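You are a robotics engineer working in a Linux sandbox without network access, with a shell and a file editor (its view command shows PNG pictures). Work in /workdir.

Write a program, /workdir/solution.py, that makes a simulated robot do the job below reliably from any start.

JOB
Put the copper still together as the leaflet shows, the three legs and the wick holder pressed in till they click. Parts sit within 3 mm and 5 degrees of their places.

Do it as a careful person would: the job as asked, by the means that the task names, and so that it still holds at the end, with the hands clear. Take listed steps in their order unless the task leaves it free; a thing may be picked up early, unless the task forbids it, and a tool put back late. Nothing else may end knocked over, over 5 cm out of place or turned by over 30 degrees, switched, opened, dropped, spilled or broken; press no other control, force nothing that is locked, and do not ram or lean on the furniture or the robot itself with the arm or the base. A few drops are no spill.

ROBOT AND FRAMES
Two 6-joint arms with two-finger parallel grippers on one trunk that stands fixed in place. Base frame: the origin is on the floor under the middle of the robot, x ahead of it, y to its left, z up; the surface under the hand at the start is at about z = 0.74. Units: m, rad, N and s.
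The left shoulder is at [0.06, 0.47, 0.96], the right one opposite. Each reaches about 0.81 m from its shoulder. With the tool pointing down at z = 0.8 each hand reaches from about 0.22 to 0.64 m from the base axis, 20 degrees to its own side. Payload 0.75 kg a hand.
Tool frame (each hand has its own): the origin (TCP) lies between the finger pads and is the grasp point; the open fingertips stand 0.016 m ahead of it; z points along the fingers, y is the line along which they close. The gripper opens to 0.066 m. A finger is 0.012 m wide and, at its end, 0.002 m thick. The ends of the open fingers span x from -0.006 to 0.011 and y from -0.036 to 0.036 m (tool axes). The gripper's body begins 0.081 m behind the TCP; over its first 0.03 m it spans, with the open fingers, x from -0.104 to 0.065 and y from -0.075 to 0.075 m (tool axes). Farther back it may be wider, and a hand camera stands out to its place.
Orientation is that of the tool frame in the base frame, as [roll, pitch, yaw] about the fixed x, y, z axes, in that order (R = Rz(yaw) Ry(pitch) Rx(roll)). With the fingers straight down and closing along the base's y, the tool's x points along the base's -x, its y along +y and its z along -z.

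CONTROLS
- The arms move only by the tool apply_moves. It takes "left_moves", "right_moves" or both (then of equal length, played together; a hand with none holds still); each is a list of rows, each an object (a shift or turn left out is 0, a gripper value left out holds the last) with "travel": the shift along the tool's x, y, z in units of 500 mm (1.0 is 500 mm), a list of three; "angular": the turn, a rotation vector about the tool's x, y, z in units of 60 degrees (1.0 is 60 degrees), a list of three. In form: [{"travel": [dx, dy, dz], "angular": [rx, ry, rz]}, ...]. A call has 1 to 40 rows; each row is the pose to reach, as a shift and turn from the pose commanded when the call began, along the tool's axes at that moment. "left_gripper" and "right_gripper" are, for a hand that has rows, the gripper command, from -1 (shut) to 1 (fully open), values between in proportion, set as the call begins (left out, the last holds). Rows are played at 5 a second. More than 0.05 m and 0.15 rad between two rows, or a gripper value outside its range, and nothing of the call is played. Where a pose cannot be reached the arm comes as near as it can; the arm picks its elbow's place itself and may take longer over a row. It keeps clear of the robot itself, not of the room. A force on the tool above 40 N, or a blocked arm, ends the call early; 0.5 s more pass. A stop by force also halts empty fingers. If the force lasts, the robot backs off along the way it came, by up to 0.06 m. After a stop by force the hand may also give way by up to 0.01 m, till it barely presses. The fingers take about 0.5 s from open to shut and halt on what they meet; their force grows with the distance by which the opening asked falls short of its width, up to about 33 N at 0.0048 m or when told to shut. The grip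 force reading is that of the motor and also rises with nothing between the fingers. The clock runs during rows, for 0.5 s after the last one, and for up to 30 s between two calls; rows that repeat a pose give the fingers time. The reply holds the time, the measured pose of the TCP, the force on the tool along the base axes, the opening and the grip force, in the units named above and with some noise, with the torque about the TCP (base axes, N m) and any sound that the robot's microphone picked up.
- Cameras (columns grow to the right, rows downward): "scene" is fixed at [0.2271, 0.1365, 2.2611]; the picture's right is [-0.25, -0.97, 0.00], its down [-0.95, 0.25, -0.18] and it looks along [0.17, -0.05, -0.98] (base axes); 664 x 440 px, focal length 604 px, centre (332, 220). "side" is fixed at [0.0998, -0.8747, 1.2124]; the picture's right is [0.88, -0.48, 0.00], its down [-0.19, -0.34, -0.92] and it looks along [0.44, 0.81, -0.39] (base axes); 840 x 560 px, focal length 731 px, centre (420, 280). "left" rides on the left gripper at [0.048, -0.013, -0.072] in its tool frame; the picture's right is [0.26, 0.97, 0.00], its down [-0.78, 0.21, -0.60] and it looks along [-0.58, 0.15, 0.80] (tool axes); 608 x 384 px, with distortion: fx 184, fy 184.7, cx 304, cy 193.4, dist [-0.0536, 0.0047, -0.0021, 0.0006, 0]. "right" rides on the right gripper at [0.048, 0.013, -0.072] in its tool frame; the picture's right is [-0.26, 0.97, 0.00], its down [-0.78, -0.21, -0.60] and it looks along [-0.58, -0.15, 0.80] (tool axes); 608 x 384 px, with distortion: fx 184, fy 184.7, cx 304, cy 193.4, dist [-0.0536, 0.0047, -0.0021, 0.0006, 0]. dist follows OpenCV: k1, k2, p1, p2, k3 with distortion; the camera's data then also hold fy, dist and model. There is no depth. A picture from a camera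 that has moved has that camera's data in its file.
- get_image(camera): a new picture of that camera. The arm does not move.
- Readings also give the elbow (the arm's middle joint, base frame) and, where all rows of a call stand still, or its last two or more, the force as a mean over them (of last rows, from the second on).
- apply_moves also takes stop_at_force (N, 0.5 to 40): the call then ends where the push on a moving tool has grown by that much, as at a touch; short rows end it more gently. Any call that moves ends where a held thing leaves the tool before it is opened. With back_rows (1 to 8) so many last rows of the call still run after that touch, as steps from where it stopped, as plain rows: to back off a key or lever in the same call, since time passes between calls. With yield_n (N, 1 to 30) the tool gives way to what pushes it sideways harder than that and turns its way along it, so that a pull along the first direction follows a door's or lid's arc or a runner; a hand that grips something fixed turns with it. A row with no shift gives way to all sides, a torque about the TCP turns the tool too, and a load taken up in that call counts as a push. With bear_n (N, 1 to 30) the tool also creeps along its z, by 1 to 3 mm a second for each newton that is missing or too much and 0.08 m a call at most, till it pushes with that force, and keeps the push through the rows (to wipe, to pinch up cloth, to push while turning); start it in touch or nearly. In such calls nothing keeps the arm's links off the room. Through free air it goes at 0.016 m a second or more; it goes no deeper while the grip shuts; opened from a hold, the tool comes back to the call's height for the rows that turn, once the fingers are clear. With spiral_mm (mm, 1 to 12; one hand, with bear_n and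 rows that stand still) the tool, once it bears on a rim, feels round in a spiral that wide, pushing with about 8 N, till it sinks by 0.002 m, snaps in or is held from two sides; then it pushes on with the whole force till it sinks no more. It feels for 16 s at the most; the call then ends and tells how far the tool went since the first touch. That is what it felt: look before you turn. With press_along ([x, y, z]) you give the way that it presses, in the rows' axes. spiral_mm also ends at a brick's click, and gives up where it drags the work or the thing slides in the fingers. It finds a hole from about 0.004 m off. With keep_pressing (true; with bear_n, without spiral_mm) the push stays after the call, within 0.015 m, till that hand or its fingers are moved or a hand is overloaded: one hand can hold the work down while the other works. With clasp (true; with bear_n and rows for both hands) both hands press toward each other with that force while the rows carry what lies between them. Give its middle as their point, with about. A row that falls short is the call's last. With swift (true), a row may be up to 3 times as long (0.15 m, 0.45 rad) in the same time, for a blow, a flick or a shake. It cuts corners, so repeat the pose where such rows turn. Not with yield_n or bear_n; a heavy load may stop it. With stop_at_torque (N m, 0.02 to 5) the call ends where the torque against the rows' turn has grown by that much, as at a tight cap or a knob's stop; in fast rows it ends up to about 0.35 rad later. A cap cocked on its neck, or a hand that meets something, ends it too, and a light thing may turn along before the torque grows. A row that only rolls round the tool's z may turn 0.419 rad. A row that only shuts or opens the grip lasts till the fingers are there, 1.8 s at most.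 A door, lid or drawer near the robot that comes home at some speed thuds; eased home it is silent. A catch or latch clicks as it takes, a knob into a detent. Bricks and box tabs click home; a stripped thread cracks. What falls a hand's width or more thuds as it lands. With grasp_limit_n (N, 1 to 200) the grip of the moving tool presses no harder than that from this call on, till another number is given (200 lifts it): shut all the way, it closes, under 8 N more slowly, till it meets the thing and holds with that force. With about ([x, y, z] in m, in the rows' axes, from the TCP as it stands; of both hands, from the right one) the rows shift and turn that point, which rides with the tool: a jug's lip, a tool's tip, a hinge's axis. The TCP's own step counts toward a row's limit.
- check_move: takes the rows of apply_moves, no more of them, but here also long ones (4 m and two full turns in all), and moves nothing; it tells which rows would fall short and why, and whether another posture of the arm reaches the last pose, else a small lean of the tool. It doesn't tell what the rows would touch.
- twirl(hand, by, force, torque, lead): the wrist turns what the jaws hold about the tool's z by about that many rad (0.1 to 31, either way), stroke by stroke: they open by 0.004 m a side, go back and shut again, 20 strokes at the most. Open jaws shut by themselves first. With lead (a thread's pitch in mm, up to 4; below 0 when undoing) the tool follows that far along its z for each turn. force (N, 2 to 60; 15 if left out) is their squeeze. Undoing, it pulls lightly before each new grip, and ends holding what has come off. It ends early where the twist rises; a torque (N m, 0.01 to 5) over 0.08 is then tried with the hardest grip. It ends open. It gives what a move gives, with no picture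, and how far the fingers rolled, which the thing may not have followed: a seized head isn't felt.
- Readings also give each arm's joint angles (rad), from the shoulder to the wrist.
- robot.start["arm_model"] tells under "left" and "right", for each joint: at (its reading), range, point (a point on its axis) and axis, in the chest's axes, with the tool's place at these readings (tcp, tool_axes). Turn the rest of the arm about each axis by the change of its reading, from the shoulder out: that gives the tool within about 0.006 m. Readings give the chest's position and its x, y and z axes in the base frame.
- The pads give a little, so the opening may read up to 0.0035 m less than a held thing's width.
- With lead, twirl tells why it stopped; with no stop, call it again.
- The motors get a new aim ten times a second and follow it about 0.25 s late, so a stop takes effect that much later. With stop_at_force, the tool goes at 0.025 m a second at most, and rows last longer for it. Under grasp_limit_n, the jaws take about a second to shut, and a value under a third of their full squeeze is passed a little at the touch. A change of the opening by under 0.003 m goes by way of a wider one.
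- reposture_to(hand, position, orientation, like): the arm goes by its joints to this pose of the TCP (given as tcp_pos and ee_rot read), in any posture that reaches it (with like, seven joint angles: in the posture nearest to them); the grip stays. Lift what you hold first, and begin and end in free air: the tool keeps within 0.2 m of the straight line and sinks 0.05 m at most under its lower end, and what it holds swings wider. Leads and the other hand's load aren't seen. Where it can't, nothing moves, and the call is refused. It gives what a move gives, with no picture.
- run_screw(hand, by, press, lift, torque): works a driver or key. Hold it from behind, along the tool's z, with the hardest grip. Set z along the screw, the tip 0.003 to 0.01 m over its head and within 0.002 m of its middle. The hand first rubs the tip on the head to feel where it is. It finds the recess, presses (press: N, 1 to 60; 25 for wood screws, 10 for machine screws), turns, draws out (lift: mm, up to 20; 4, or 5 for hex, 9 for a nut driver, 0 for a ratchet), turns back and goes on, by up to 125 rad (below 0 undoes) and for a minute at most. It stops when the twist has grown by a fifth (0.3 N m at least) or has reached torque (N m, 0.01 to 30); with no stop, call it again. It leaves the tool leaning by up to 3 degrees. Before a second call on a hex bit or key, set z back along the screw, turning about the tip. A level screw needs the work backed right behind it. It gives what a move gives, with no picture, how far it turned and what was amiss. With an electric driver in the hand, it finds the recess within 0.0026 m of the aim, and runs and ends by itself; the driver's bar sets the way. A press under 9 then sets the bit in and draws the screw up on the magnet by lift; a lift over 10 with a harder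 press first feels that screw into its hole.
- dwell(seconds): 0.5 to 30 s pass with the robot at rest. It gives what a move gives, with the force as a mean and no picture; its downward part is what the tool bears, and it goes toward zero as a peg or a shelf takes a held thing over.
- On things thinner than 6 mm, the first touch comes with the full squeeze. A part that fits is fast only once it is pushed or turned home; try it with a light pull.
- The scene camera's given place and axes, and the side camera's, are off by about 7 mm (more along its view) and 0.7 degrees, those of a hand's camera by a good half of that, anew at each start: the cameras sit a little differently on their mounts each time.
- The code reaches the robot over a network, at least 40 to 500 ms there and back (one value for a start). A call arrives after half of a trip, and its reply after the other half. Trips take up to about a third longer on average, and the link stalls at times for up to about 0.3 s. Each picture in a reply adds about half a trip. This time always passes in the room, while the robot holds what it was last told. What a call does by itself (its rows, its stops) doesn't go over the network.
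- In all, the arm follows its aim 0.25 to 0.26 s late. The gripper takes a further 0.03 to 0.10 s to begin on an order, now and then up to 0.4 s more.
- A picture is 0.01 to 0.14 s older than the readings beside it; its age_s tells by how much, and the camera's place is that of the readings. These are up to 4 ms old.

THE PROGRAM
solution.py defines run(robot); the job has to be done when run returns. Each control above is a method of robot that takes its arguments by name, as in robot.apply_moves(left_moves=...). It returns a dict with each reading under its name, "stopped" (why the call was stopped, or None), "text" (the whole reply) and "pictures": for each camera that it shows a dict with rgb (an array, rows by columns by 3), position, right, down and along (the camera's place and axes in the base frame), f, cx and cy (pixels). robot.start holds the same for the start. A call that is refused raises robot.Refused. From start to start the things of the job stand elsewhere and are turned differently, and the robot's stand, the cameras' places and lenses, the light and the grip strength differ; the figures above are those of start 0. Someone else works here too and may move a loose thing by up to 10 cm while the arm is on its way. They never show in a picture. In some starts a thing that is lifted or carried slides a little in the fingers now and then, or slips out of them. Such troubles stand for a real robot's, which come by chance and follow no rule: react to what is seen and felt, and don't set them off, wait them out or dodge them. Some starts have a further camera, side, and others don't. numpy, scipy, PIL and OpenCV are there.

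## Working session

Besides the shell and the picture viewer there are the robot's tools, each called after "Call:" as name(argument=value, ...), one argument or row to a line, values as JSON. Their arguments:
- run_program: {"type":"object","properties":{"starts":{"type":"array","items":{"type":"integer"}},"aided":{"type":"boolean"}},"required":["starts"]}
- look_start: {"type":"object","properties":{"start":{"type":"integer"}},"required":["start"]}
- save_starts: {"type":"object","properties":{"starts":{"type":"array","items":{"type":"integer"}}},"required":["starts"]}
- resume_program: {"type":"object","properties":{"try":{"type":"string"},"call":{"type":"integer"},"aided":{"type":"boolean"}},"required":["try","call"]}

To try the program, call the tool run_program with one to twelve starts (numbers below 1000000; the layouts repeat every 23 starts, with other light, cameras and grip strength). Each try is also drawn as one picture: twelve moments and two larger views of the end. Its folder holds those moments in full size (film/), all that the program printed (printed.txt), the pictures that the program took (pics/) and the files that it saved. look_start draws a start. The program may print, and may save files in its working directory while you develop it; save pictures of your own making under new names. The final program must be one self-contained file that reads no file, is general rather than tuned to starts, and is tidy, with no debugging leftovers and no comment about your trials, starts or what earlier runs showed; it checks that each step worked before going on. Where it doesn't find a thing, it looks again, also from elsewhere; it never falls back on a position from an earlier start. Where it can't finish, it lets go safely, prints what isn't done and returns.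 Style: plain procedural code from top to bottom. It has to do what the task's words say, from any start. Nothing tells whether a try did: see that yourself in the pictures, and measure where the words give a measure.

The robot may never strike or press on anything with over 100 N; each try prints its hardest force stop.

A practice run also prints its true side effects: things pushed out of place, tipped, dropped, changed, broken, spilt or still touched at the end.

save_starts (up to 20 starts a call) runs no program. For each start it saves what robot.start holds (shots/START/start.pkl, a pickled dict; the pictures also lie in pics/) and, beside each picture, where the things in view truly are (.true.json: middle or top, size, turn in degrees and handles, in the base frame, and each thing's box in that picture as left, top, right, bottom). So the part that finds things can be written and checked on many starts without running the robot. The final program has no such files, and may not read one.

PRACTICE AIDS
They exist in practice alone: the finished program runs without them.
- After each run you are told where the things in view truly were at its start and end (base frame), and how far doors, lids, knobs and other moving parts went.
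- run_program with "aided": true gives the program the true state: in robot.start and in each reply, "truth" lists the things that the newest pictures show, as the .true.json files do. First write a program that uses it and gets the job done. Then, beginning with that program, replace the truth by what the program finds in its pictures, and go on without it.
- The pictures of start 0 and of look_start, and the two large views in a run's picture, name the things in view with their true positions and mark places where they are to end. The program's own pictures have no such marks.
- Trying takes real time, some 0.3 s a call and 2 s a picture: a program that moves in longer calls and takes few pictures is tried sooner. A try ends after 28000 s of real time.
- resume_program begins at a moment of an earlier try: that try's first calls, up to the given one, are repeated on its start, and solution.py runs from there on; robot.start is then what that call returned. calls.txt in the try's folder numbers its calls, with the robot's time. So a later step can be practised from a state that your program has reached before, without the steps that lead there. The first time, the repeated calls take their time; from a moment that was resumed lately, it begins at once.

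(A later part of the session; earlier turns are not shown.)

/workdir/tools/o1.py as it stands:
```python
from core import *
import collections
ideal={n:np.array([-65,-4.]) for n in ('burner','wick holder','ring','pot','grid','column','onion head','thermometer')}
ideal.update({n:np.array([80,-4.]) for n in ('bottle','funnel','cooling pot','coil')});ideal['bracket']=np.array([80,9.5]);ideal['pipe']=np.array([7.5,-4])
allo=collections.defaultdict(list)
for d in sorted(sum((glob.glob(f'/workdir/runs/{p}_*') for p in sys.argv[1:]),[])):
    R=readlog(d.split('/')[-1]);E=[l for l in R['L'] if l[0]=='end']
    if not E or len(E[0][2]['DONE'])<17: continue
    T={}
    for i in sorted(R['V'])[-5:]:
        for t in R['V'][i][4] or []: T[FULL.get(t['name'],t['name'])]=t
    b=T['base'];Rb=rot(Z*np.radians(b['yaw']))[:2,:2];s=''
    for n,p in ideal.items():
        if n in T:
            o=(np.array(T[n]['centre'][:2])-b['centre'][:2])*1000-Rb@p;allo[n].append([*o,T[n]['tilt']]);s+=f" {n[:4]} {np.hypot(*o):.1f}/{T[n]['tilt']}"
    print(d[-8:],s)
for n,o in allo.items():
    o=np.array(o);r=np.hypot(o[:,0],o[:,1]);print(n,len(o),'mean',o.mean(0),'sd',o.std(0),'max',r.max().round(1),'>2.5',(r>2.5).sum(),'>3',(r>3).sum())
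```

Call:
run_program(
  starts=[130,131,132,134,135,136,137,138],
  aided=true,
)

```text
start 130: the program ran to its end; ended at 1223 s after 711 calls; force stops 0; side effects: none; picture: runs/028_start130/film.png
truly, at the start (base frame, m): still base middle [0.494, 0.019, 0.827], turned -91.0 degrees; spirit burner middle [0.478, 0.451, 0.763], turned 134.0 degrees; pot ring middle [0.375, 0.362, 0.759], turned -90.0 degrees; copper pot middle [0.336, 0.226, 0.783], turned 46.0 degrees; herb grid middle [0.619, 0.163, 0.758], turned 178.0 degrees; herb column middle [0.49, 0.225, 0.771], turned -90.0 degrees; onion head middle [0.317, -0.295, 0.774], turned 174.0 degrees; catch bottle middle [0.364, -0.487, 0.77], turned -160.0 degrees; porcelain funnel middle [0.355, -0.375, 0.766], turned -137.0 degrees; cooler bracket middle [0.341, -0.073, 0.755], turned 45.0 degrees; cooling pot middle [0.534, -0.454, 0.779], turned 39.0 degrees; cooling coil middle [0.288, -0.199, 0.789], turned -168.0 degrees; swan neck pipe middle [0.595, -0.305, 0.787], turned -90.0 degrees; thermometer middle [0.533, 0.337, 0.759], turned -33.0 degrees; wick holder middle [0.573, 0.462, 0.754], turned 176.0 degrees; stand leg middle [0.59, 0.395, 0.793], turned -90.0 degrees
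truly, at the end (base frame, m): still base middle [0.494, 0.019, 0.827], turned -91.0 degrees; spirit burner middle [0.491, 0.085, 0.777], turned 52.0 degrees; pot ring middle [0.491, 0.085, 0.833], turned -91.0 degrees; copper pot middle [0.491, 0.084, 0.862], turned 42.0 degrees; herb grid middle [0.492, 0.083, 0.894], turned 166.0 degrees; herb column middle [0.492, 0.084, 0.91], turned -93.0 degrees; onion head middle [0.493, 0.084, 0.95], turned 43.0 degrees; catch bottle middle [0.488, -0.06, 0.788], turned 31.0 degrees; porcelain funnel middle [0.488, -0.06, 0.822], turned -118.0 degrees; cooler bracket middle [0.502, -0.061, 0.896], turned -91.0 degrees; cooling pot middle [0.489, -0.06, 0.884], turned 68.0 degrees; cooling coil middle [0.489, -0.06, 0.903], turned 115.0 degrees; swan neck pipe middle [0.491, 0.012, 0.973], turned -92.0 degrees; thermometer middle [0.493, 0.084, 1.007], turned -55.0 degrees; wick holder middle [0.491, 0.085, 0.802], turned 174.0 degrees; stand leg middle [0.469, 0.047, 0.796], turned 179.0 degrees
calls 711 pics 307 cpu 236 wall 1965 mem 411

start 131: the program ran to its end; ended at 1141 s after 693 calls; force stops 0; side effects: none; picture: runs/028_start131/film.png
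truly, at the start (base frame, m): still base middle [0.568, 0.015, 0.827], turned -92.0 degrees; spirit burner middle [0.782, 0.31, 0.759], turned -76.0 degrees; pot ring middle [0.425, 0.362, 0.759], turned -90.0 degrees; copper pot middle [0.485, 0.226, 0.783], turned 116.0 degrees; herb grid middle [0.399, 0.122, 0.753], turned 179.0 degrees; herb column middle [0.36, 0.022, 0.763], turned -106.0 degrees; onion head middle [0.618, -0.481, 0.766], turned 121.0 degrees; catch bottle middle [0.397, -0.426, 0.778], turned -91.0 degrees; porcelain funnel middle [0.325, -0.282, 0.758], turned 83.0 degrees; cooler bracket middle [0.419, -0.201, 0.763], turned 168.0 degrees; cooling pot middle [0.497, -0.471, 0.779], turned -110.0 degrees; cooling coil middle [0.52, -0.187, 0.792], turned -35.0 degrees; swan neck pipe middle [0.635, -0.3, 0.787], turned -89.0 degrees; thermometer middle [0.676, 0.165, 0.751], turned 85.0 degrees; wick holder middle [0.649, 0.458, 0.754], turned -138.0 degrees; stand leg middle [0.64, 0.395, 0.793], turned -90.0 degrees
truly, at the end (base frame, m): still base middle [0.567, 0.015, 0.827], turned -92.0 degrees; spirit burner middle [0.566, 0.08, 0.777], turned -48.0 degrees; pot ring middle [0.567, 0.079, 0.833], turned -92.0 degrees; copper pot middle [0.567, 0.079, 0.862], turned 104.0 degrees; herb grid middle [0.568, 0.078, 0.894], turned -133.0 degrees; herb column middle [0.568, 0.079, 0.91], turned -77.0 degrees; onion head middle [0.568, 0.079, 0.95], turned 88.0 degrees; catch bottle middle [0.56, -0.065, 0.788], turned -35.0 degrees; porcelain funnel middle [0.56, -0.065, 0.822], turned 121.0 degrees; cooler bracket middle [0.574, -0.065, 0.896], turned -92.0 degrees; cooling pot middle [0.561, -0.065, 0.884], turned -43.0 degrees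; cooling coil middle [0.561, -0.065, 0.903], turned -16.0 degrees; swan neck pipe middle [0.564, 0.007, 0.973], turned -93.0 degrees; thermometer middle [0.567, 0.079, 1.007], turned 92.0 degrees; wick holder middle [0.566, 0.08, 0.802], turned -130.0 degrees; stand leg middle [0.542, 0.043, 0.796], turned -122.0 degrees
calls 693 pics 292 cpu 230 wall 1827 mem 359

start 132: the program ran to its end; ended at 1266 s after 761 calls; force stops 0; side effects: none; picture: runs/028_start132/film.png
truly, at the start (base frame, m): still base middle [0.407, 0.17, 0.827], turned -43.0 degrees; spirit burner middle [0.528, 0.592, 0.764], turned 74.0 degrees; pot ring middle [0.375, 0.512, 0.759], turned -90.0 degrees; copper pot middle [0.37, 0.383, 0.783], turned -90.0 degrees; herb grid middle [0.532, 0.487, 0.761], turned 157.0 degrees; herb column middle [0.49, 0.375, 0.771], turned -90.0 degrees; onion head middle [0.427, -0.205, 0.774], turned -173.0 degrees; catch bottle middle [0.598, -0.288, 0.778], turned 18.0 degrees; porcelain funnel middle [0.492, -0.301, 0.766], turned 122.0 degrees; cooler bracket middle [0.346, -0.08, 0.764], turned 3.0 degrees; cooling pot middle [0.301, -0.278, 0.787], turned -85.0 degrees; cooling coil middle [0.531, -0.031, 0.788], turned -36.0 degrees; swan neck pipe middle [0.579, -0.173, 0.787], turned -83.0 degrees; thermometer middle [0.667, 0.56, 0.751], turned -25.0 degrees; wick holder middle [0.621, 0.403, 0.762], turned 141.0 degrees; stand leg middle [0.59, 0.545, 0.793], turned -90.0 degrees
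truly, at the end (base frame, m): still base middle [0.407, 0.171, 0.827], turned -43.0 degrees; spirit burner middle [0.356, 0.213, 0.777], turned -8.0 degrees; pot ring middle [0.357, 0.212, 0.833], turned -163.0 degrees; copper pot middle [0.357, 0.212, 0.862], turned -110.0 degrees; herb grid middle [0.357, 0.213, 0.894], turned 75.0 degrees; herb column middle [0.357, 0.212, 0.91], turned -123.0 degrees; onion head middle [0.358, 0.213, 0.95], turned -56.0 degrees; catch bottle middle [0.462, 0.113, 0.788], turned -15.0 degrees; porcelain funnel middle [0.463, 0.113, 0.822], turned 70.0 degrees; cooler bracket middle [0.471, 0.123, 0.896], turned -43.0 degrees; cooling pot middle [0.462, 0.114, 0.884], turned 38.0 degrees; cooling coil middle [0.462, 0.113, 0.903], turned -43.0 degrees; swan neck pipe middle [0.41, 0.162, 0.973], turned -44.0 degrees; thermometer middle [0.358, 0.212, 1.007], turned -78.0 degrees; wick holder middle [0.356, 0.212, 0.803], turned 106.0 degrees; stand leg middle [0.369, 0.171, 0.796], turned -153.0 degrees
calls 761 pics 335 cpu 249 wall 2036 mem 407

start 134: the program ran to its end; ended at 1333 s after 724 calls; force stops 0; side effects: none; picture: runs/028_start134/film.png
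truly, at the start (base frame, m): still base middle [0.534, 0.035, 0.827], turned -96.0 degrees; spirit burner middle [0.512, 0.477, 0.767], turned 43.0 degrees; pot ring middle [0.383, 0.43, 0.759], turned -93.0 degrees; copper pot middle [0.31, 0.302, 0.783], turned 164.0 degrees; herb grid middle [0.472, 0.277, 0.761], turned 44.0 degrees; herb column middle [0.395, 0.144, 0.763], turned -81.0 degrees; onion head middle [0.319, 0.052, 0.766], turned -65.0 degrees; catch bottle middle [0.659, -0.192, 0.77], turned 14.0 degrees; porcelain funnel middle [0.38, -0.297, 0.766], turned 153.0 degrees; cooler bracket middle [0.37, -0.071, 0.755], turned -57.0 degrees; cooling pot middle [0.508, -0.276, 0.787], turned -173.0 degrees; cooling coil middle [0.327, -0.396, 0.789], turned -41.0 degrees; swan neck pipe middle [0.595, -0.255, 0.787], turned -90.0 degrees; thermometer middle [0.573, 0.226, 0.752], turned -176.0 degrees; wick holder middle [0.676, 0.331, 0.754], turned 167.0 degrees; stand leg middle [0.599, 0.45, 0.793], turned -93.0 degrees
truly, at the end (base frame, m): still base middle [0.534, 0.036, 0.827], turned -96.0 degrees; spirit burner middle [0.536, 0.101, 0.777], turned 7.0 degrees; pot ring middle [0.536, 0.101, 0.833], turned -96.0 degrees; copper pot middle [0.537, 0.1, 0.862], turned 168.0 degrees; herb grid middle [0.538, 0.1, 0.894], turned 38.0 degrees; herb column middle [0.537, 0.1, 0.91], turned -78.0 degrees; onion head middle [0.538, 0.1, 0.95], turned -41.0 degrees; catch bottle middle [0.522, -0.044, 0.788], turned 48.0 degrees; porcelain funnel middle [0.522, -0.044, 0.822], turned 128.0 degrees; cooler bracket middle [0.535, -0.045, 0.896], turned -96.0 degrees; cooling pot middle [0.523, -0.043, 0.884], turned -157.0 degrees; cooling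 coil middle [0.523, -0.044, 0.903], turned 64.0 degrees; swan neck pipe middle [0.53, 0.028, 0.973], turned -96.0 degrees; thermometer middle [0.538, 0.1, 1.007], turned -177.0 degrees; wick holder middle [0.536, 0.101, 0.802], turned 90.0 degrees; stand leg middle [0.511, 0.065, 0.796], turned -136.0 degrees
calls 724 pics 307 cpu 250 wall 2060 mem 394

start 135: the program ran to its end; ended at 1005 s after 673 calls; force stops 0; side effects: none; picture: runs/028_start135/film.png
truly, at the start (base frame, m): still base middle [0.521, 0.116, 0.827], turned -102.0 degrees; spirit burner middle [0.749, 0.398, 0.759], turned 121.0 degrees; pot ring middle [0.391, 0.482, 0.759], turned -91.0 degrees; copper pot middle [0.33, 0.084, 0.775], turned -22.0 degrees; herb grid middle [0.351, 0.2, 0.753], turned 41.0 degrees; herb column middle [0.509, 0.396, 0.771], turned -83.0 degrees; onion head middle [0.349, -0.278, 0.774], turned -99.0 degrees; catch bottle middle [0.312, -0.037, 0.77], turned 110.0 degrees; porcelain funnel middle [0.367, -0.205, 0.766], turned 109.0 degrees; cooler bracket middle [0.389, -0.12, 0.763], turned 88.0 degrees; cooling pot middle [0.5, -0.2, 0.787], turned 167.0 degrees; cooling coil middle [0.391, -0.425, 0.784], turned 135.0 degrees; swan neck pipe middle [0.601, -0.204, 0.787], turned -91.0 degrees; thermometer middle [0.381, 0.282, 0.755], turned 1.0 degrees; wick holder middle [0.473, 0.336, 0.762], turned -84.0 degrees; stand leg middle [0.606, 0.512, 0.793], turned -91.0 degrees
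truly, at the end (base frame, m): still base middle [0.522, 0.115, 0.827], turned -103.0 degrees; spirit burner middle [0.532, 0.18, 0.777], turned 117.0 degrees; pot ring middle [0.389, 0.267, 0.747], turned -16.0 degrees; copper pot middle [0.33, 0.084, 0.775], turned -22.0 degrees; herb grid middle [0.337, 0.197, 0.753], turned 42.0 degrees; herb column middle [0.509, 0.396, 0.771], turned -83.0 degrees; onion head middle [0.349, -0.278, 0.774], turned -99.0 degrees; catch bottle middle [0.312, -0.037, 0.77], turned 110.0 degrees; porcelain funnel middle [0.367, -0.205, 0.766], turned 109.0 degrees; cooler bracket middle [0.389, -0.12, 0.763], turned 88.0 degrees; cooling pot middle [0.5, -0.2, 0.787], turned 167.0 degrees; cooling coil middle [0.391, -0.425, 0.784], turned 135.0 degrees; swan neck pipe middle [0.601, -0.204, 0.787], turned -91.0 degrees; thermometer middle [0.387, 0.286, 0.749], turned 50.0 degrees; wick holder middle [0.532, 0.18, 0.802], turned 153.0 degrees; stand leg middle [0.502, 0.147, 0.796], turned -84.0 degrees
Not in place: ring, pot, grid, column, onion head, bottle, funnel, bracket, cooling pot, coil, pipe, thermometer
calls 673 pics 313 cpu 269 wall 1776 mem 410

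start 136: the program ran to its end; ended at 1133 s after 708 calls; force stops 0; side effects: none; picture: runs/028_start136/film.png
truly, at the start (base frame, m): still base middle [0.399, 0.002, 0.827], turned -7.0 degrees; spirit burner middle [0.438, 0.259, 0.767], turned -138.0 degrees; pot ring middle [0.317, 0.313, 0.759], turned -91.0 degrees; copper pot middle [0.326, 0.186, 0.783], turned 82.0 degrees; herb grid middle [0.443, 0.163, 0.761], turned -52.0 degrees; herb column middle [0.701, 0.388, 0.763], turned -65.0 degrees; onion head middle [0.471, -0.296, 0.774], turned -68.0 degrees; catch bottle middle [0.281, -0.117, 0.77], turned -98.0 degrees; porcelain funnel middle [0.543, -0.132, 0.758], turned 147.0 degrees; cooler bracket middle [0.384, -0.491, 0.755], turned 116.0 degrees; cooling pot middle [0.354, -0.142, 0.779], turned 180.0 degrees; cooling coil middle [0.316, -0.311, 0.792], turned 99.0 degrees; swan neck pipe middle [0.541, -0.3, 0.787], turned -89.0 degrees; thermometer middle [0.593, 0.243, 0.751], turned 127.0 degrees; wick holder middle [0.346, 0.458, 0.754], turned 24.0 degrees; stand leg middle [0.532, 0.341, 0.793], turned -91.0 degrees
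truly, at the end (base frame, m): still base middle [0.399, 0.002, 0.827], turned -7.0 degrees; spirit burner middle [0.333, 0.006, 0.777], turned -165.0 degrees; pot ring middle [0.334, 0.006, 0.833], turned -127.0 degrees; copper pot middle [0.335, 0.005, 0.862], turned 76.0 degrees; herb grid middle [0.335, 0.006, 0.894], turned -79.0 degrees; herb column middle [0.335, 0.006, 0.91], turned -112.0 degrees; onion head middle [0.335, 0.005, 0.95], turned -25.0 degrees; catch bottle middle [0.478, -0.011, 0.788], turned -95.0 degrees; porcelain funnel middle [0.478, -0.011, 0.822], turned 179.0 degrees; cooler bracket middle [0.48, 0.002, 0.896], turned -7.0 degrees; cooling pot middle [0.478, -0.01, 0.884], turned 163.0 degrees; cooling coil middle [0.479, -0.011, 0.903], turned -19.0 degrees; swan neck pipe middle [0.407, -0.003, 0.973], turned -7.0 degrees; thermometer middle [0.336, 0.005, 1.007], turned 79.0 degrees; wick holder middle [0.333, 0.006, 0.802], turned -33.0 degrees; stand leg middle [0.369, -0.021, 0.796], turned -126.0 degrees
calls 708 pics 309 cpu 230 wall 1825 mem 378

start 137: the program ran to its end; ended at 1376 s after 771 calls; force stops 0; side effects: none; picture: runs/028_start137/film.png
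truly, at the start (base frame, m): still base middle [0.549, 0.046, 0.827], turned -91.0 degrees; spirit burner middle [0.548, 0.499, 0.763], turned -154.0 degrees; pot ring middle [0.425, 0.412, 0.759], turned -90.0 degrees; copper pot middle [0.553, 0.342, 0.783], turned -154.0 degrees; herb grid middle [0.733, 0.319, 0.753], turned -157.0 degrees; herb column middle [0.392, 0.117, 0.763], turned -66.0 degrees; onion head middle [0.423, -0.075, 0.766], turned -14.0 degrees; catch bottle middle [0.346, -0.036, 0.77], turned 153.0 degrees; porcelain funnel middle [0.376, -0.349, 0.766], turned -95.0 degrees; cooler bracket middle [0.366, -0.178, 0.763], turned -2.0 degrees; cooling pot middle [0.562, -0.148, 0.787], turned -6.0 degrees; cooling coil middle [0.623, -0.449, 0.784], turned -40.0 degrees; swan neck pipe middle [0.645, -0.255, 0.787], turned -90.0 degrees; thermometer middle [0.511, 0.219, 0.751], turned 51.0 degrees; wick holder middle [0.43, 0.304, 0.762], turned -136.0 degrees; stand leg middle [0.64, 0.445, 0.793], turned -90.0 degrees
truly, at the end (base frame, m): still base middle [0.549, 0.047, 0.827], turned -91.0 degrees; spirit burner middle [0.546, 0.112, 0.777], turned 126.0 degrees; pot ring middle [0.547, 0.111, 0.833], turned -91.0 degrees; copper pot middle [0.547, 0.11, 0.862], turned -177.0 degrees; herb grid middle [0.547, 0.11, 0.894], turned -164.0 degrees; herb column middle [0.548, 0.11, 0.91], turned -56.0 degrees; onion head middle [0.547, 0.111, 0.95], turned -7.0 degrees; catch bottle middle [0.543, -0.033, 0.788], turned 122.0 degrees; porcelain funnel middle [0.544, -0.033, 0.822], turned -41.0 degrees; cooler bracket middle [0.557, -0.034, 0.896], turned -91.0 degrees; cooling pot middle [0.543, -0.034, 0.884], turned -7.0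 degrees; cooling coil middle [0.544, -0.034, 0.903], turned -23.0 degrees; swan neck pipe middle [0.545, 0.039, 0.973], turned -92.0 degrees; thermometer middle [0.547, 0.111, 1.007], turned 30.0 degrees; wick holder middle [0.546, 0.112, 0.802], turned -158.0 degrees; stand leg middle [0.591, 0.111, 0.796], turned -53.0 degrees
calls 771 pics 330 cpu 268 wall 2045 mem 386

start 138: the program ran to its end; ended at 1113 s after 690 calls; force stops 0; side effects: none; picture: runs/028_start138/film.png
truly, at the start (base frame, m): still base middle [0.532, 0.051, 0.827], turned -87.0 degrees; spirit burner middle [0.506, 0.468, 0.767], turned 143.0 degrees; pot ring middle [0.368, 0.41, 0.759], turned -91.0 degrees; copper pot middle [0.327, 0.292, 0.783], turned -165.0 degrees; herb grid middle [0.712, 0.418, 0.753], turned 160.0 degrees; herb column middle [0.507, 0.246, 0.771], turned -96.0 degrees; onion head middle [0.369, -0.402, 0.771], turned -87.0 degrees; catch bottle middle [0.59, -0.433, 0.758], turned 3.0 degrees; porcelain funnel middle [0.325, -0.145, 0.766], turned 175.0 degrees; cooler bracket middle [0.343, 0.123, 0.755], turned -58.0 degrees; cooling pot middle [0.507, -0.231, 0.787], turned 141.0 degrees; cooling coil middle [0.357, -0.023, 0.784], turned -49.0 degrees; swan neck pipe middle [0.584, -0.26, 0.787], turned -91.0 degrees; thermometer middle [0.366, 0.508, 0.751], turned -19.0 degrees; wick holder middle [0.49, 0.391, 0.762], turned -176.0 degrees; stand leg middle [0.584, 0.439, 0.793], turned -91.0 degrees
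truly, at the end (base frame, m): still base middle [0.531, 0.052, 0.827], turned -87.0 degrees; spirit burner middle [0.524, 0.117, 0.777], turned 107.0 degrees; pot ring middle [0.524, 0.116, 0.833], turned -87.0 degrees; copper pot middle [0.525, 0.116, 0.862], turned -161.0 degrees; herb grid middle [0.526, 0.115, 0.894], turned 103.0 degrees; herb column middle [0.525, 0.116, 0.91], turned -102.0 degrees; onion head middle [0.525, 0.117, 0.95], turned 78.0 degrees; catch bottle middle [0.53, -0.028, 0.788], turned 27.0 degrees; porcelain funnel middle [0.532, -0.028, 0.822], turned 177.0 degrees; cooler bracket middle [0.545, -0.028, 0.896], turned -87.0 degrees; cooling pot middle [0.532, -0.028, 0.884], turned 157.0 degrees; cooling coil middle [0.531, -0.028, 0.903], turned -46.0 degrees; swan neck pipe middle [0.527, 0.044, 0.973], turned -88.0 degrees; thermometer middle [0.525, 0.116, 1.007], turned 24.0 degrees; wick holder middle [0.524, 0.117, 0.803], turned 146.0 degrees; stand leg middle [0.504, 0.077, 0.796], turned 172.0 degrees
calls 690 pics 297 cpu 233 wall 1811 mem 453
```

```bash
cd /workdir; grep -l ERROR runs/028_*/trace.txt; grep -n "STEP ring" runs/028_start135/trace.txt | head; awk '/STEP ring/{f=1} f' runs/028_start135/trace.txt | cut -c1-260 | head -120; cd tools; python3 o1.py 028
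```

```text
134:[238 p106 399s] STEP ring
192:[335 p156 498s] STEP ring
231:[399 p186 585s] STEP ring
291:[502 p238 690s] STEP ring
334:[608 p290 898s] STEP ring
348:[636 p301 950s] STEP ring
357:[651 p306 975s] STEP ring
363:[661 p309 990s] STEP ring
[238 p106 399s] STEP ring
[238 p106 399s] plan ring left -2.31 False
[242 p107 415s] pick ring 0.83 [  3.5   3.5  52.4 -13.6  11.3  -1.2]
[244 p108 417s] pick ring 0.84 [ 1.  -0.3 23.9 -0.9  1.  -0.8]
[246 p109 419s] pick ring 0.82 [-1.7 -0.1 -0.1 -2.5 -1.1 -3.2]
[248 p110 420s] pick ring 0.82 [-0.5 -1.4 -0.4  2.3 -3.3  5.8]
[250 p111 421s] pick ring 0.82 [ 0.2 -0.8 -0.4 -0.5 -0.7 -3. ]
[252 p111 424s] shut 19.2 33.2
[254 p112 426s] wider ring 0.37 0.73 20.67
[254 p112 426s] lifted 19.2 0.73 [ 5.8 -2.2  0.  -0.4  3.9 -9.3]
[258 p114 438s] check 0.66 0.67 0.67 [-1.  -1.9 21.1 -6.5 11.5  1. ]
[261 p116 440s] check 0.65 0.67 0.67 [ 0.9  0.1 15.8 -0.9 -3.1 -4.3]
[262 p116 442s] down [-0.5  1.2 10.3 -1.   1.9  0.5] [ -0.5  17.8  17.4   1.1 -13.4  -2.9] [0.1, 0.2, 2.4]
[263 p116 443s] down [ 0.   2.4  7.5  4.  -0.4  1.7] [ -2.3  20.5  21.3  -2.8 -14.6   1.2] [5.9, -1.5, 10.5]
[264 p116 444s] down [-0.1  2.6  6.2  5.8 -1.5  0.3] [ -3.   23.   21.6  -1.  -15.4  -0.1] [7.4, -2.4, 13.3]
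[265 p116 446s] down [-0.1  3.   5.9  7.7 -1.6 -1.9] [ -3.5  23.9  23.   -0.5 -15.9  -4.4] [6.0, -2.2, 14.1]
[267 p118 446s] wider ring 0.21 0.66 47.74
[267 p118 446s] check 0.66 0.65 0.65 [   0.3    2.7   11.6  -60.8 -105.4    0.4]
[270 p120 450s] check 0.65 0.66 0.66 [-1.6  2.  12.  -5.2  3.6  0.7]
[273 p122 451s] check 0.66 0.65 0.65 [-0.   0.2 14.2 -1.2 -0.4  0.2]
[274 p122 453s] down [-0.1 -0.2  8.9 -1.5 -0.4  1.2] [-1.4 23.1  7.3  3.1 -8.9 -2.6] [-0.1, 1.5, 4.6]
[275 p122 454s] down [ 0.   0.3  8.7  2.5  0.5 -1. ] [ -0.5  30.1  12.3   1.4 -17.1  -4. ] [1.3, -0.1, 11.7]
[276 p122 455s] down [-0.3  0.4  8.5  3.5  1.4 -1. ] [  0.6  30.5  11.6  -2.8 -16.3  -4. ] [4.0, -3.4, 13.0]
[278 p124 455s] check 0.64 0.65 0.65 [-0.1  0.3  8.7  0.3 -0.9 -0.7]
[279 p124 457s] push 5 [6.6, -4.0, 11.3] [ 0.1 34.6  8.8  8.4  5.6  0.8]
[281 p126 457s] check 0.64 0.66 0.66 [-0.2  0.2  8.8 -1.1 -4.1 -4.2]
[284 p128 459s] check 0.65 0.66 0.66 [ 0.2 -1.8 13.  -4.6  2.9 -0.3]
[287 p130 460s] check 0.66 0.66 0.66 [ 1.  -0.8 14.1 -1.7 -4.5 -1.7]
[290 p132 462s] check 0.65 0.66 0.66 [ 0.9  1.4 15.7  4.6 -3.5 -1.8]
[293 p134 463s] check 0.66 0.66 0.66 [ 0.7  1.3 16.1  4.  -2.6 -0.7]
[294 p134 465s] down [-0.5 -0.2 10.8  3.   2.5  0.9] [-1.6 26.1  1.5 -1.3 -3.  -0.4] [1.3, -0.2, 2.6]
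[295 p134 466s] down [-0.1  0.   9.   2.9  2.5 -1.3] [  2.   28.9   8.1  -5.7 -12.9   0.2] [-0.3, 0.8, 4.6]
[296 p134 468s] down [ 0.   0.4  8.6  4.9  1.3 -0.6] [  2.5  31.1   9.6  -5.1 -13.7  -1.6] [3.0, -0.7, 14.4]
[298 p136 468s] check 0.65 0.66 0.66 [ 1.   0.4  8.9 -1.3 -2.9 -0.3]
[299 p136 469s] push 5 [3.3, -3.5, 10.8] [ 2.7 33.5  9.3  0.3  4.7  9.1]
[301 p138 469s] check 0.65 0.67 0.67 [ 0.9  0.3  8.9 -3.4 -7.3 -0.7]
[304 p140 471s] check 0.66 0.66 0.66 [-0.4  0.  12.5 -2.3 10.8  1.3]
[305 p140 473s] down [ 1.   0.7  8.9 -1.7 -0.9 -1.6] [  2.9  20.   17.8  -0.8 -16.   -0.1] [-3.3, -0.2, 6.2]
[306 p140 474s] down [ 0.8  1.8  7.9  9.1 -3.5 -2. ] [ 1.5 28.7 11.5  3.5 -7.3 -5.7] [2.1, -2.2, 11.6]
[307 p140 475s] down [ 0.8  2.2  7.9 11.3 -2.6 -0. ] [ 0.7 29.5 12.   0.4 -7.2 -2.2] [0.3, -0.7, 11.1]
[309 p142 475s] wider ring 0.35 0.65 28.31
[309 p142 475s] check 0.65 0.67 0.67 [ -0.    2.2   9.9 -23.1 -42.2   0. ]
[312 p144 478s] check 0.65 0.66 0.66 [-0.2 -0.4 12.3 -3.9 -1.8  1.9]
[313 p144 480s] down [-0.1  0.5  8.6  4.2  1.6  1.4] [-1.3 26.   6.7 -0.2 -7.2 -0.6] [4.0, -3.1, 11.9]
[314 p144 481s] down [-0.1  0.6  7.1  7.9  1.4 -3.2] [ 2.4 31.3  4.4 -6.4 -5.8 -0.9] [1.3, -1.6, 12.1]
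[315 p144 482s] down [ 0.2  1.6  6.9 12.8  0.1 -3.7] [ 2.5 32.7  1.7 -7.4 -3.1 -3.2] [-4.3, 3.6, 8.0]
[317 p146 482s] wider ring 0.32 0.63 33.4
[317 p146 482s] check 0.63 0.67 0.67 [  0.5   1.1  10.8 -42.5 -72.4   9.1]
[318 p146 486s] push 5 [-6.1, 2.9, 6.2] [-0.2 32.  13.2  5.8 -0.3  1.3]
[320 p148 486s] check 0.63 0.68 0.68 [  0.1   0.8  10.9 -43.5 -75.1   9.4]
[323 p150 487s] check 0.64 0.68 0.68 [-2.   1.1 13.   2.9 -1.9  5.6]
[326 p152 489s] check 0.62 0.67 0.67 [ 1.  -0.2 15.   0.5 -0.2  0.8]
[327 p152 491s] down [-0.2  0.7  9.1  1.1  1.7 -1.6] [ 2.  20.5  8.   0.5 -6.7 -3.9] [-2.7, 2.7, 3.0]
[328 p152 492s] down [-0.2  2.   8.3  9.7  0.  -4.6] [-0.9 29.3 10.4 -2.2 -6.8 -8.6] [1.7, -1.8, 10.3]
[329 p152 493s] down [-0.2  2.1  8.1  9.7  0.  -4.6] [-2.1 29.2 11.2 -5.4 -7.1 -8.9] [-0.5, -0.6, 9.8]
[331 p154 493s] wider ring 0.38 0.64 23.42
[331 p154 493s] check 0.64 0.68 0.68 [  0.4   3.2   9.8 -21.6 -40.3  -0.9]
[334 p156 496s] check 0.64 0.68 0.68 [  1.8   1.7  12.6 -12.6 -15.5   0.2]
[335 p156 498s] STEP ring
[335 p156 498s] plan ring left -inf False
[340 p158 510s] check 0.63 0.62 0.62 [-0.3 -0.7 32.   3.9 -4.3  0. ]
[343 p160 513s] check 0.61 0.63 0.63 [ 0.  -0.9 21.4 -0.2  1.4  0.2]
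[344 p160 515s] down [ 0.4 -0.2 17.6  6.7 -1.  -3.6] [ 3.1 29.8 -1.9 -0.7  0.8 -2.9] [1.2, -1.3, 3.0]
[345 p160 516s] down [  1.8   2.3  15.7  15.5 -10.7  -7.5] [ 1.2 30.8 -7.1  1.3 10.9 -7.1] [1.5, -1.2, 2.6]
[346 p160 517s] drift [-0.7 -0.  16.7 -1.2  0.7 -0.8]
[347 p160 519s] down [ 0.6 -0.2 12.4  5.6 -1.3 -2.3] [-0.4 28.2 -0.1  1.  -0.2 -2.1] [1.7, -0.3, 2.5]
[348 p160 520s] down [ 0.5 -0.4  8.7  2.4 -1.1 -3.6] [ 2.9 27.9 -4.8  0.8 -4.2 -5.9] [-6.9, 3.6, 3.5]
[349 p160 521s] down [ 1.5  1.8  8.8 11.8 -4.9 -8.9] [  2.4  32.2   4.5   3.   -1.6 -11.4] [0.9, -0.8, 9.1]
[350 p160 522s] drift [ 0.7 -0.7  9.2 -1.6 -2.7 -0.6]
[351 p160 524s] down [ 0.5  1.8  8.3 11.4 -1.  -3. ] [ 1.4 29.9  7.6 -0.7 -4.  -4.4] [-0.6, -0.6, 8.0]
[353 p162 524s] check 0.64 0.62 0.62 [  0.4   1.7   9.   -3.7 -11.6   1.3]
[354 p162 526s] push 5 [-3.6, 2.8, 4.9] [  1.3  32.9   7.8 -10.5   6.9   5. ]
[356 p164 526s] wider ring 0.41 0.64 19.39
[356 p164 526s] check 0.64 0.63 0.63 [  0.3   1.2  10.2 -27.2 -50.8   1.1]
[359 p166 528s] check 0.61 0.62 0.62 [  1.5  -0.3  13.7 -14.8 -26.6  -0. ]
[362 p168 530s] check 0.64 0.63 0.63 [-0.3 -1.1 12.4 -3.3 -3.5  3.3]
[365 p170 531s] check 0.63 0.62 0.62 [-0.4 -1.5 12.4 -4.5 -2.3 -0.2]
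[368 p172 533s] check 0.63 0.63 0.63 [-0.7  0.4 14.4  5.6  4.1  1.2]
[369 p172 535s] down [ 0.6  0.9 11.6  7.9 -1.9 -1. ] [ 2.2 27.6  4.  -5.  -2.7 -0.4] [0.7, 0.0, 1.4]
[370 p172 536s] down [ 1.3  0.8  9.3  9.3 -5.2 -4.3] [ 2.4 29.8  1.3 -0.7  1.4 -3.3] [0.7, -2.0, 3.5]
[371 p172 537s] down [ 0.9  1.8  9.   9.6 -3.2 -2.7] [ 2.  29.4  3.7  1.3 -1.8 -6.4] [-9.2, 6.0, 4.0]
[372 p172 538s] drift [ 0.7 -0.7 10.7 -2.7 -3.5 -4.2]
[373 p172 540s] down [-0.   1.1  8.9  8.1 -1.2  2.9] [-0.1 29.   6.3  0.8 -7.1 -0.6] [-2.7, 1.3, 3.8]
[375 p174 540s] check 0.63 0.63 0.63 [-0.1  0.9  9.3  2.2 -9.3  3. ]
[376 p174 541s] push 5 [2.3, -1.5, 3.2] [  0.2  31.1   6.6 -11.7   4.6   9.7]
[378 p176 541s] wider ring 0.26 0.64 34.45
[378 p176 541s] check 0.64 0.61 0.61 [ -0.7   0.1  11.5 -55.7 -97.2  14.8]
[381 p178 545s] check 0.57 0.66 0.66 [ -0.7   1.7  16.9 -16.5 -31.9   3.2]
[384 p180 546s] check 0.63 0.65 0.65 [-0.5 -0.4 15.2  3.3 -2.5 -3. ]
[385 p180 548s] down [ 0.   0.2 10.1  3.6 -3.7  2.6] [-2.6 24.7 -7.   3.2  0.6 -0.5] [-2.5, 2.6, 1.2]
[386 p180 549s] down [-0.5  1.4  9.4  8.7 -0.7 -4.7] [-2.3 32.1  1.6 -0.6 -3.  -8.1] [-7.9, 6.1, 6.9]
[387 p180 550s] down [-0.6  1.6  9.7  8.7 -0.7 -4.6] [-3.6 33.1 -2.2 -5.7 -0.8 -9.8] [-3.4, 4.3, 7.7]
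[389 p182 550s] wider ring 0.09 0.12 4.46
[389 p182 550s] check 0.09 0.59 0.59 [ 0.5  1.8  9.6  8.7  0.  -4.6]
[390 p182 554s] REPLY ['stopped in row 3 (left hand): the held thing left the tool; the commanded pose is now the measured one']
[393 p183 568s] examine ring 9.6 [511.  235.4 760.8] 1
[399 p186 585s] recognise ring 67 0.77
[399 p186 585s] STEP ring
[399 p186 585s] plan ring left -4.33 False
[404 p187 602s] pick ring 0.8 [-21.2   0.5  44.6   5.7  -4.1  -4.5]
[406 p188 605s] pick ring 0.81 [-9.6  0.4 21.   3.   0.2  4.4]
[408 p189 606s] pick ring 0.81 [-1.3  0.4 -0.4 -4.2  2.2 -1.6]
[410 p189 609s] shut 19.4 33.1
[412 p190 611s] wider ring 0.14 0.75 30.31
[412 p190 611s] lifted 19.4 0.75 [  7.6  -2.2  -0.5  25.7 -16.7 -14.4]
[416 p192 626s] check 0.66 0.64 0.64 [ 1.6  1.7 31.6  3.2 -4.1  6.3]
[419 p194 629s] check 0.64 0.67 0.67 [-0.3  0.2 19.2 -2.   3.2  7.2]
[420 p194 630s] down [-0.2 -0.8 12.1 -1.7 -1.8 -3.5] [ 1.2 18.  11.8 -3.5 -7.7 -0.3] [1.9, -1.1, 2.1]
[421 p194 632s] down [ 0.  -0.7  8.4 -2.5  0.1 -2.4] [ -1.3  24.9  10.7  -4.8 -11.3  -5.3] [-3.2, 2.2, 7.0]
[422 p194 633s] down [-0.9 -0.8  8.6 -1.6  5.1 -1.7] [ -1.8  29.3  15.6  -2.7 -16.1  -5.1] [0.9, 1.0, 9.8]
[423 p194 634s] down [-0.9 -1.2  7.2 -2.4  6.8 -3.1] [-3.1 28.6 11.  -0.9 -8.9 -6.9] [5.1, -2.1, 14.9]
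[425 p196 634s] wider ring 0.37 0.66 30.05
[425 p196 634s] check 0.66 0.66 0.66 [-0.6 -0.8 10.2 63.9 -0.7 -4.1]
[426 p196 637s] push 5 [-6.2, 1.2, 8.2] [ 1.  33.5 12.   9.   1.3  0.2]
[428 p198 637s] check 0.66 0.66 0.66 [-0.6 -1.  10.1 64.5 -0.3 -3.9]
[431 p200 639s] check 0.65 0.67 0.67 [ 0.7 -2.1  9.9  1.1 -3.   2.1]
[434 p202 641s] check 0.66 0.67 0.67 [-0.4 -1.4 14.6  0.2 -4.1  3. ]
[437 p204 642s] check 0.65 0.67 0.67 [ 0.3 -0.2 13.   3.2 -0.4 -2.5]
[438 p204 644s] down [ 0.5  0.2  8.4 -1.1  3.1 -3.6] [-1.9 29.3 -1.3  2.5 -1.1 -6.3] [3.1, -1.8, 11.1]
[439 p204 645s] down [-0.7  0.1  8.3 -3.4  7.6 -3.9] [ 1.3 33.6  0.5 -1.4 -8.  -5.8] [2.9, -0.7, 13.4]
start130  burn 0.9/0 wick 0.9/1 ring 0.9/0 pot 0.1/0 grid 1.4/0 colu 0.9/0 onio 1.9/0 ther 1.9/0 bott 1.1/0 funn 1.1/0 cool 1.0/1 coil 1.0/1 brac 0.2/1 pipe 1.2/0
start131  burn 0.7/0 wick 0.7/1 ring 2.0/0 pot 2.0/0 grid 3.4/0 colu 2.9/0 onio 2.9/0 ther 2.0/0 bott 0.3/0 funn 0.3/0 cool 0.8/1 coil 0.8/1 brac 0.4/1 pipe 1.4/0
start132  burn 0.9/0 wick 0.8/3 ring 0.5/0 pot 0.5/0 grid 0.7/0 colu 0.5/0 onio 1.4/0 ther 1.3/0 bott 0.9/0 funn 0.6/0 cool 0.9/1 coil 0.9/1 brac 1.1/1 pipe 1.0/0
start134  burn 0.8/0 wick 0.8/2 ring 0.8/0 pot 1.1/0 grid 1.6/0 colu 1.1/0 onio 1.6/0 ther 1.6/0 bott 0.9/0 funn 0.9/0 cool 1.3/1 coil 1.6/1 brac 0.5/1 pipe 1.2/0
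start136  burn 1.0/0 wick 1.0/0 ring 0.0/0 pot 1.4/0 grid 1.0/0 colu 1.0/0 onio 1.4/0 ther 2.2/0 bott 0.7/0 funn 0.7/0 cool 1.7/1 coil 1.3/1 brac 0.5/1 pipe 1.0/0
start137  burn 0.1/0 wick 0.1/0 ring 1.4/0 pot 2.2/0 grid 2.2/0 colu 2.8/0 onio 1.4/0 ther 1.4/0 bott 0.6/0 funn 0.4/0 cool 1.2/1 coil 1.2/1 brac 0.9/1 pipe 0.6/0
start138  burn 0.5/0 wick 0.5/0 ring 0.8/0 pot 1.6/0 grid 2.9/0 colu 1.6/0 onio 1.4/0 ther 1.6/0 bott 1.2/0 funn 0.8/0 cool 0.8/1 coil 0.2/1 brac 0.7/1 pipe 0.5/0
burner 7 mean [-0.24  0.24  0.  ] sd [0.6  0.37 0.  ] max 1.0 >2.5 0 >3 0
wick holder 7 mean [-0.24  0.09  1.  ] sd [0.6  0.4  1.07] max 1.0 >2.5 0 >3 0
ring 7 mean [ 0.33 -0.33  0.  ] sd [0.75 0.67 0.  ] max 2.0 >2.5 0 >3 0
pot 7 mean [ 0.76 -0.91  0.  ] sd [0.63 0.59 0.  ] max 2.2 >2.5 0 >3 0
grid 7 mean [ 1.33 -1.05  0.  ] sd [0.83 0.96 0.  ] max 3.4 >2.5 2 >3 1
column 7 mean [ 1.19 -0.76  0.  ] sd [0.83 0.67 0.  ] max 2.9 >2.5 2 >3 0
onion head 7 mean [ 1.47 -0.48  0.  ] sd [0.59 0.68 0.  ] max 2.9 >2.5 1 >3 0
thermometer 7 mean [ 1.47 -0.76  0.  ] sd [0.38 0.37 0.  ] max 2.2 >2.5 0 >3 0
bottle 7 mean [-0.42  0.01  0.  ] sd [0.49 0.59 0.  ] max 1.2 >2.5 0 >3 0
funnel 7 mean [0.15 0.01 0.  ] sd [0.42 0.59 0.  ] max 1.1 >2.5 0 >3 0
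cooling pot 7 mean [0.29 0.3  1.  ] sd [0.72 0.81 0.  ] max 1.7 >2.5 0 >3 0
coil 7 mean [ 0.43 -0.13  1.  ] sd [0.68 0.7  0.  ] max 1.6 >2.5 0 >3 0
bracket 7 mean [-0.03 -0.22  1.  ] sd [0.44 0.43 0.  ] max 1.1 >2.5 0 >3 0
pipe 7 mean [ 0.6  -0.45  0.  ] sd [0.57 0.46 0.  ] max 1.4 >2.5 0 >3 0
```

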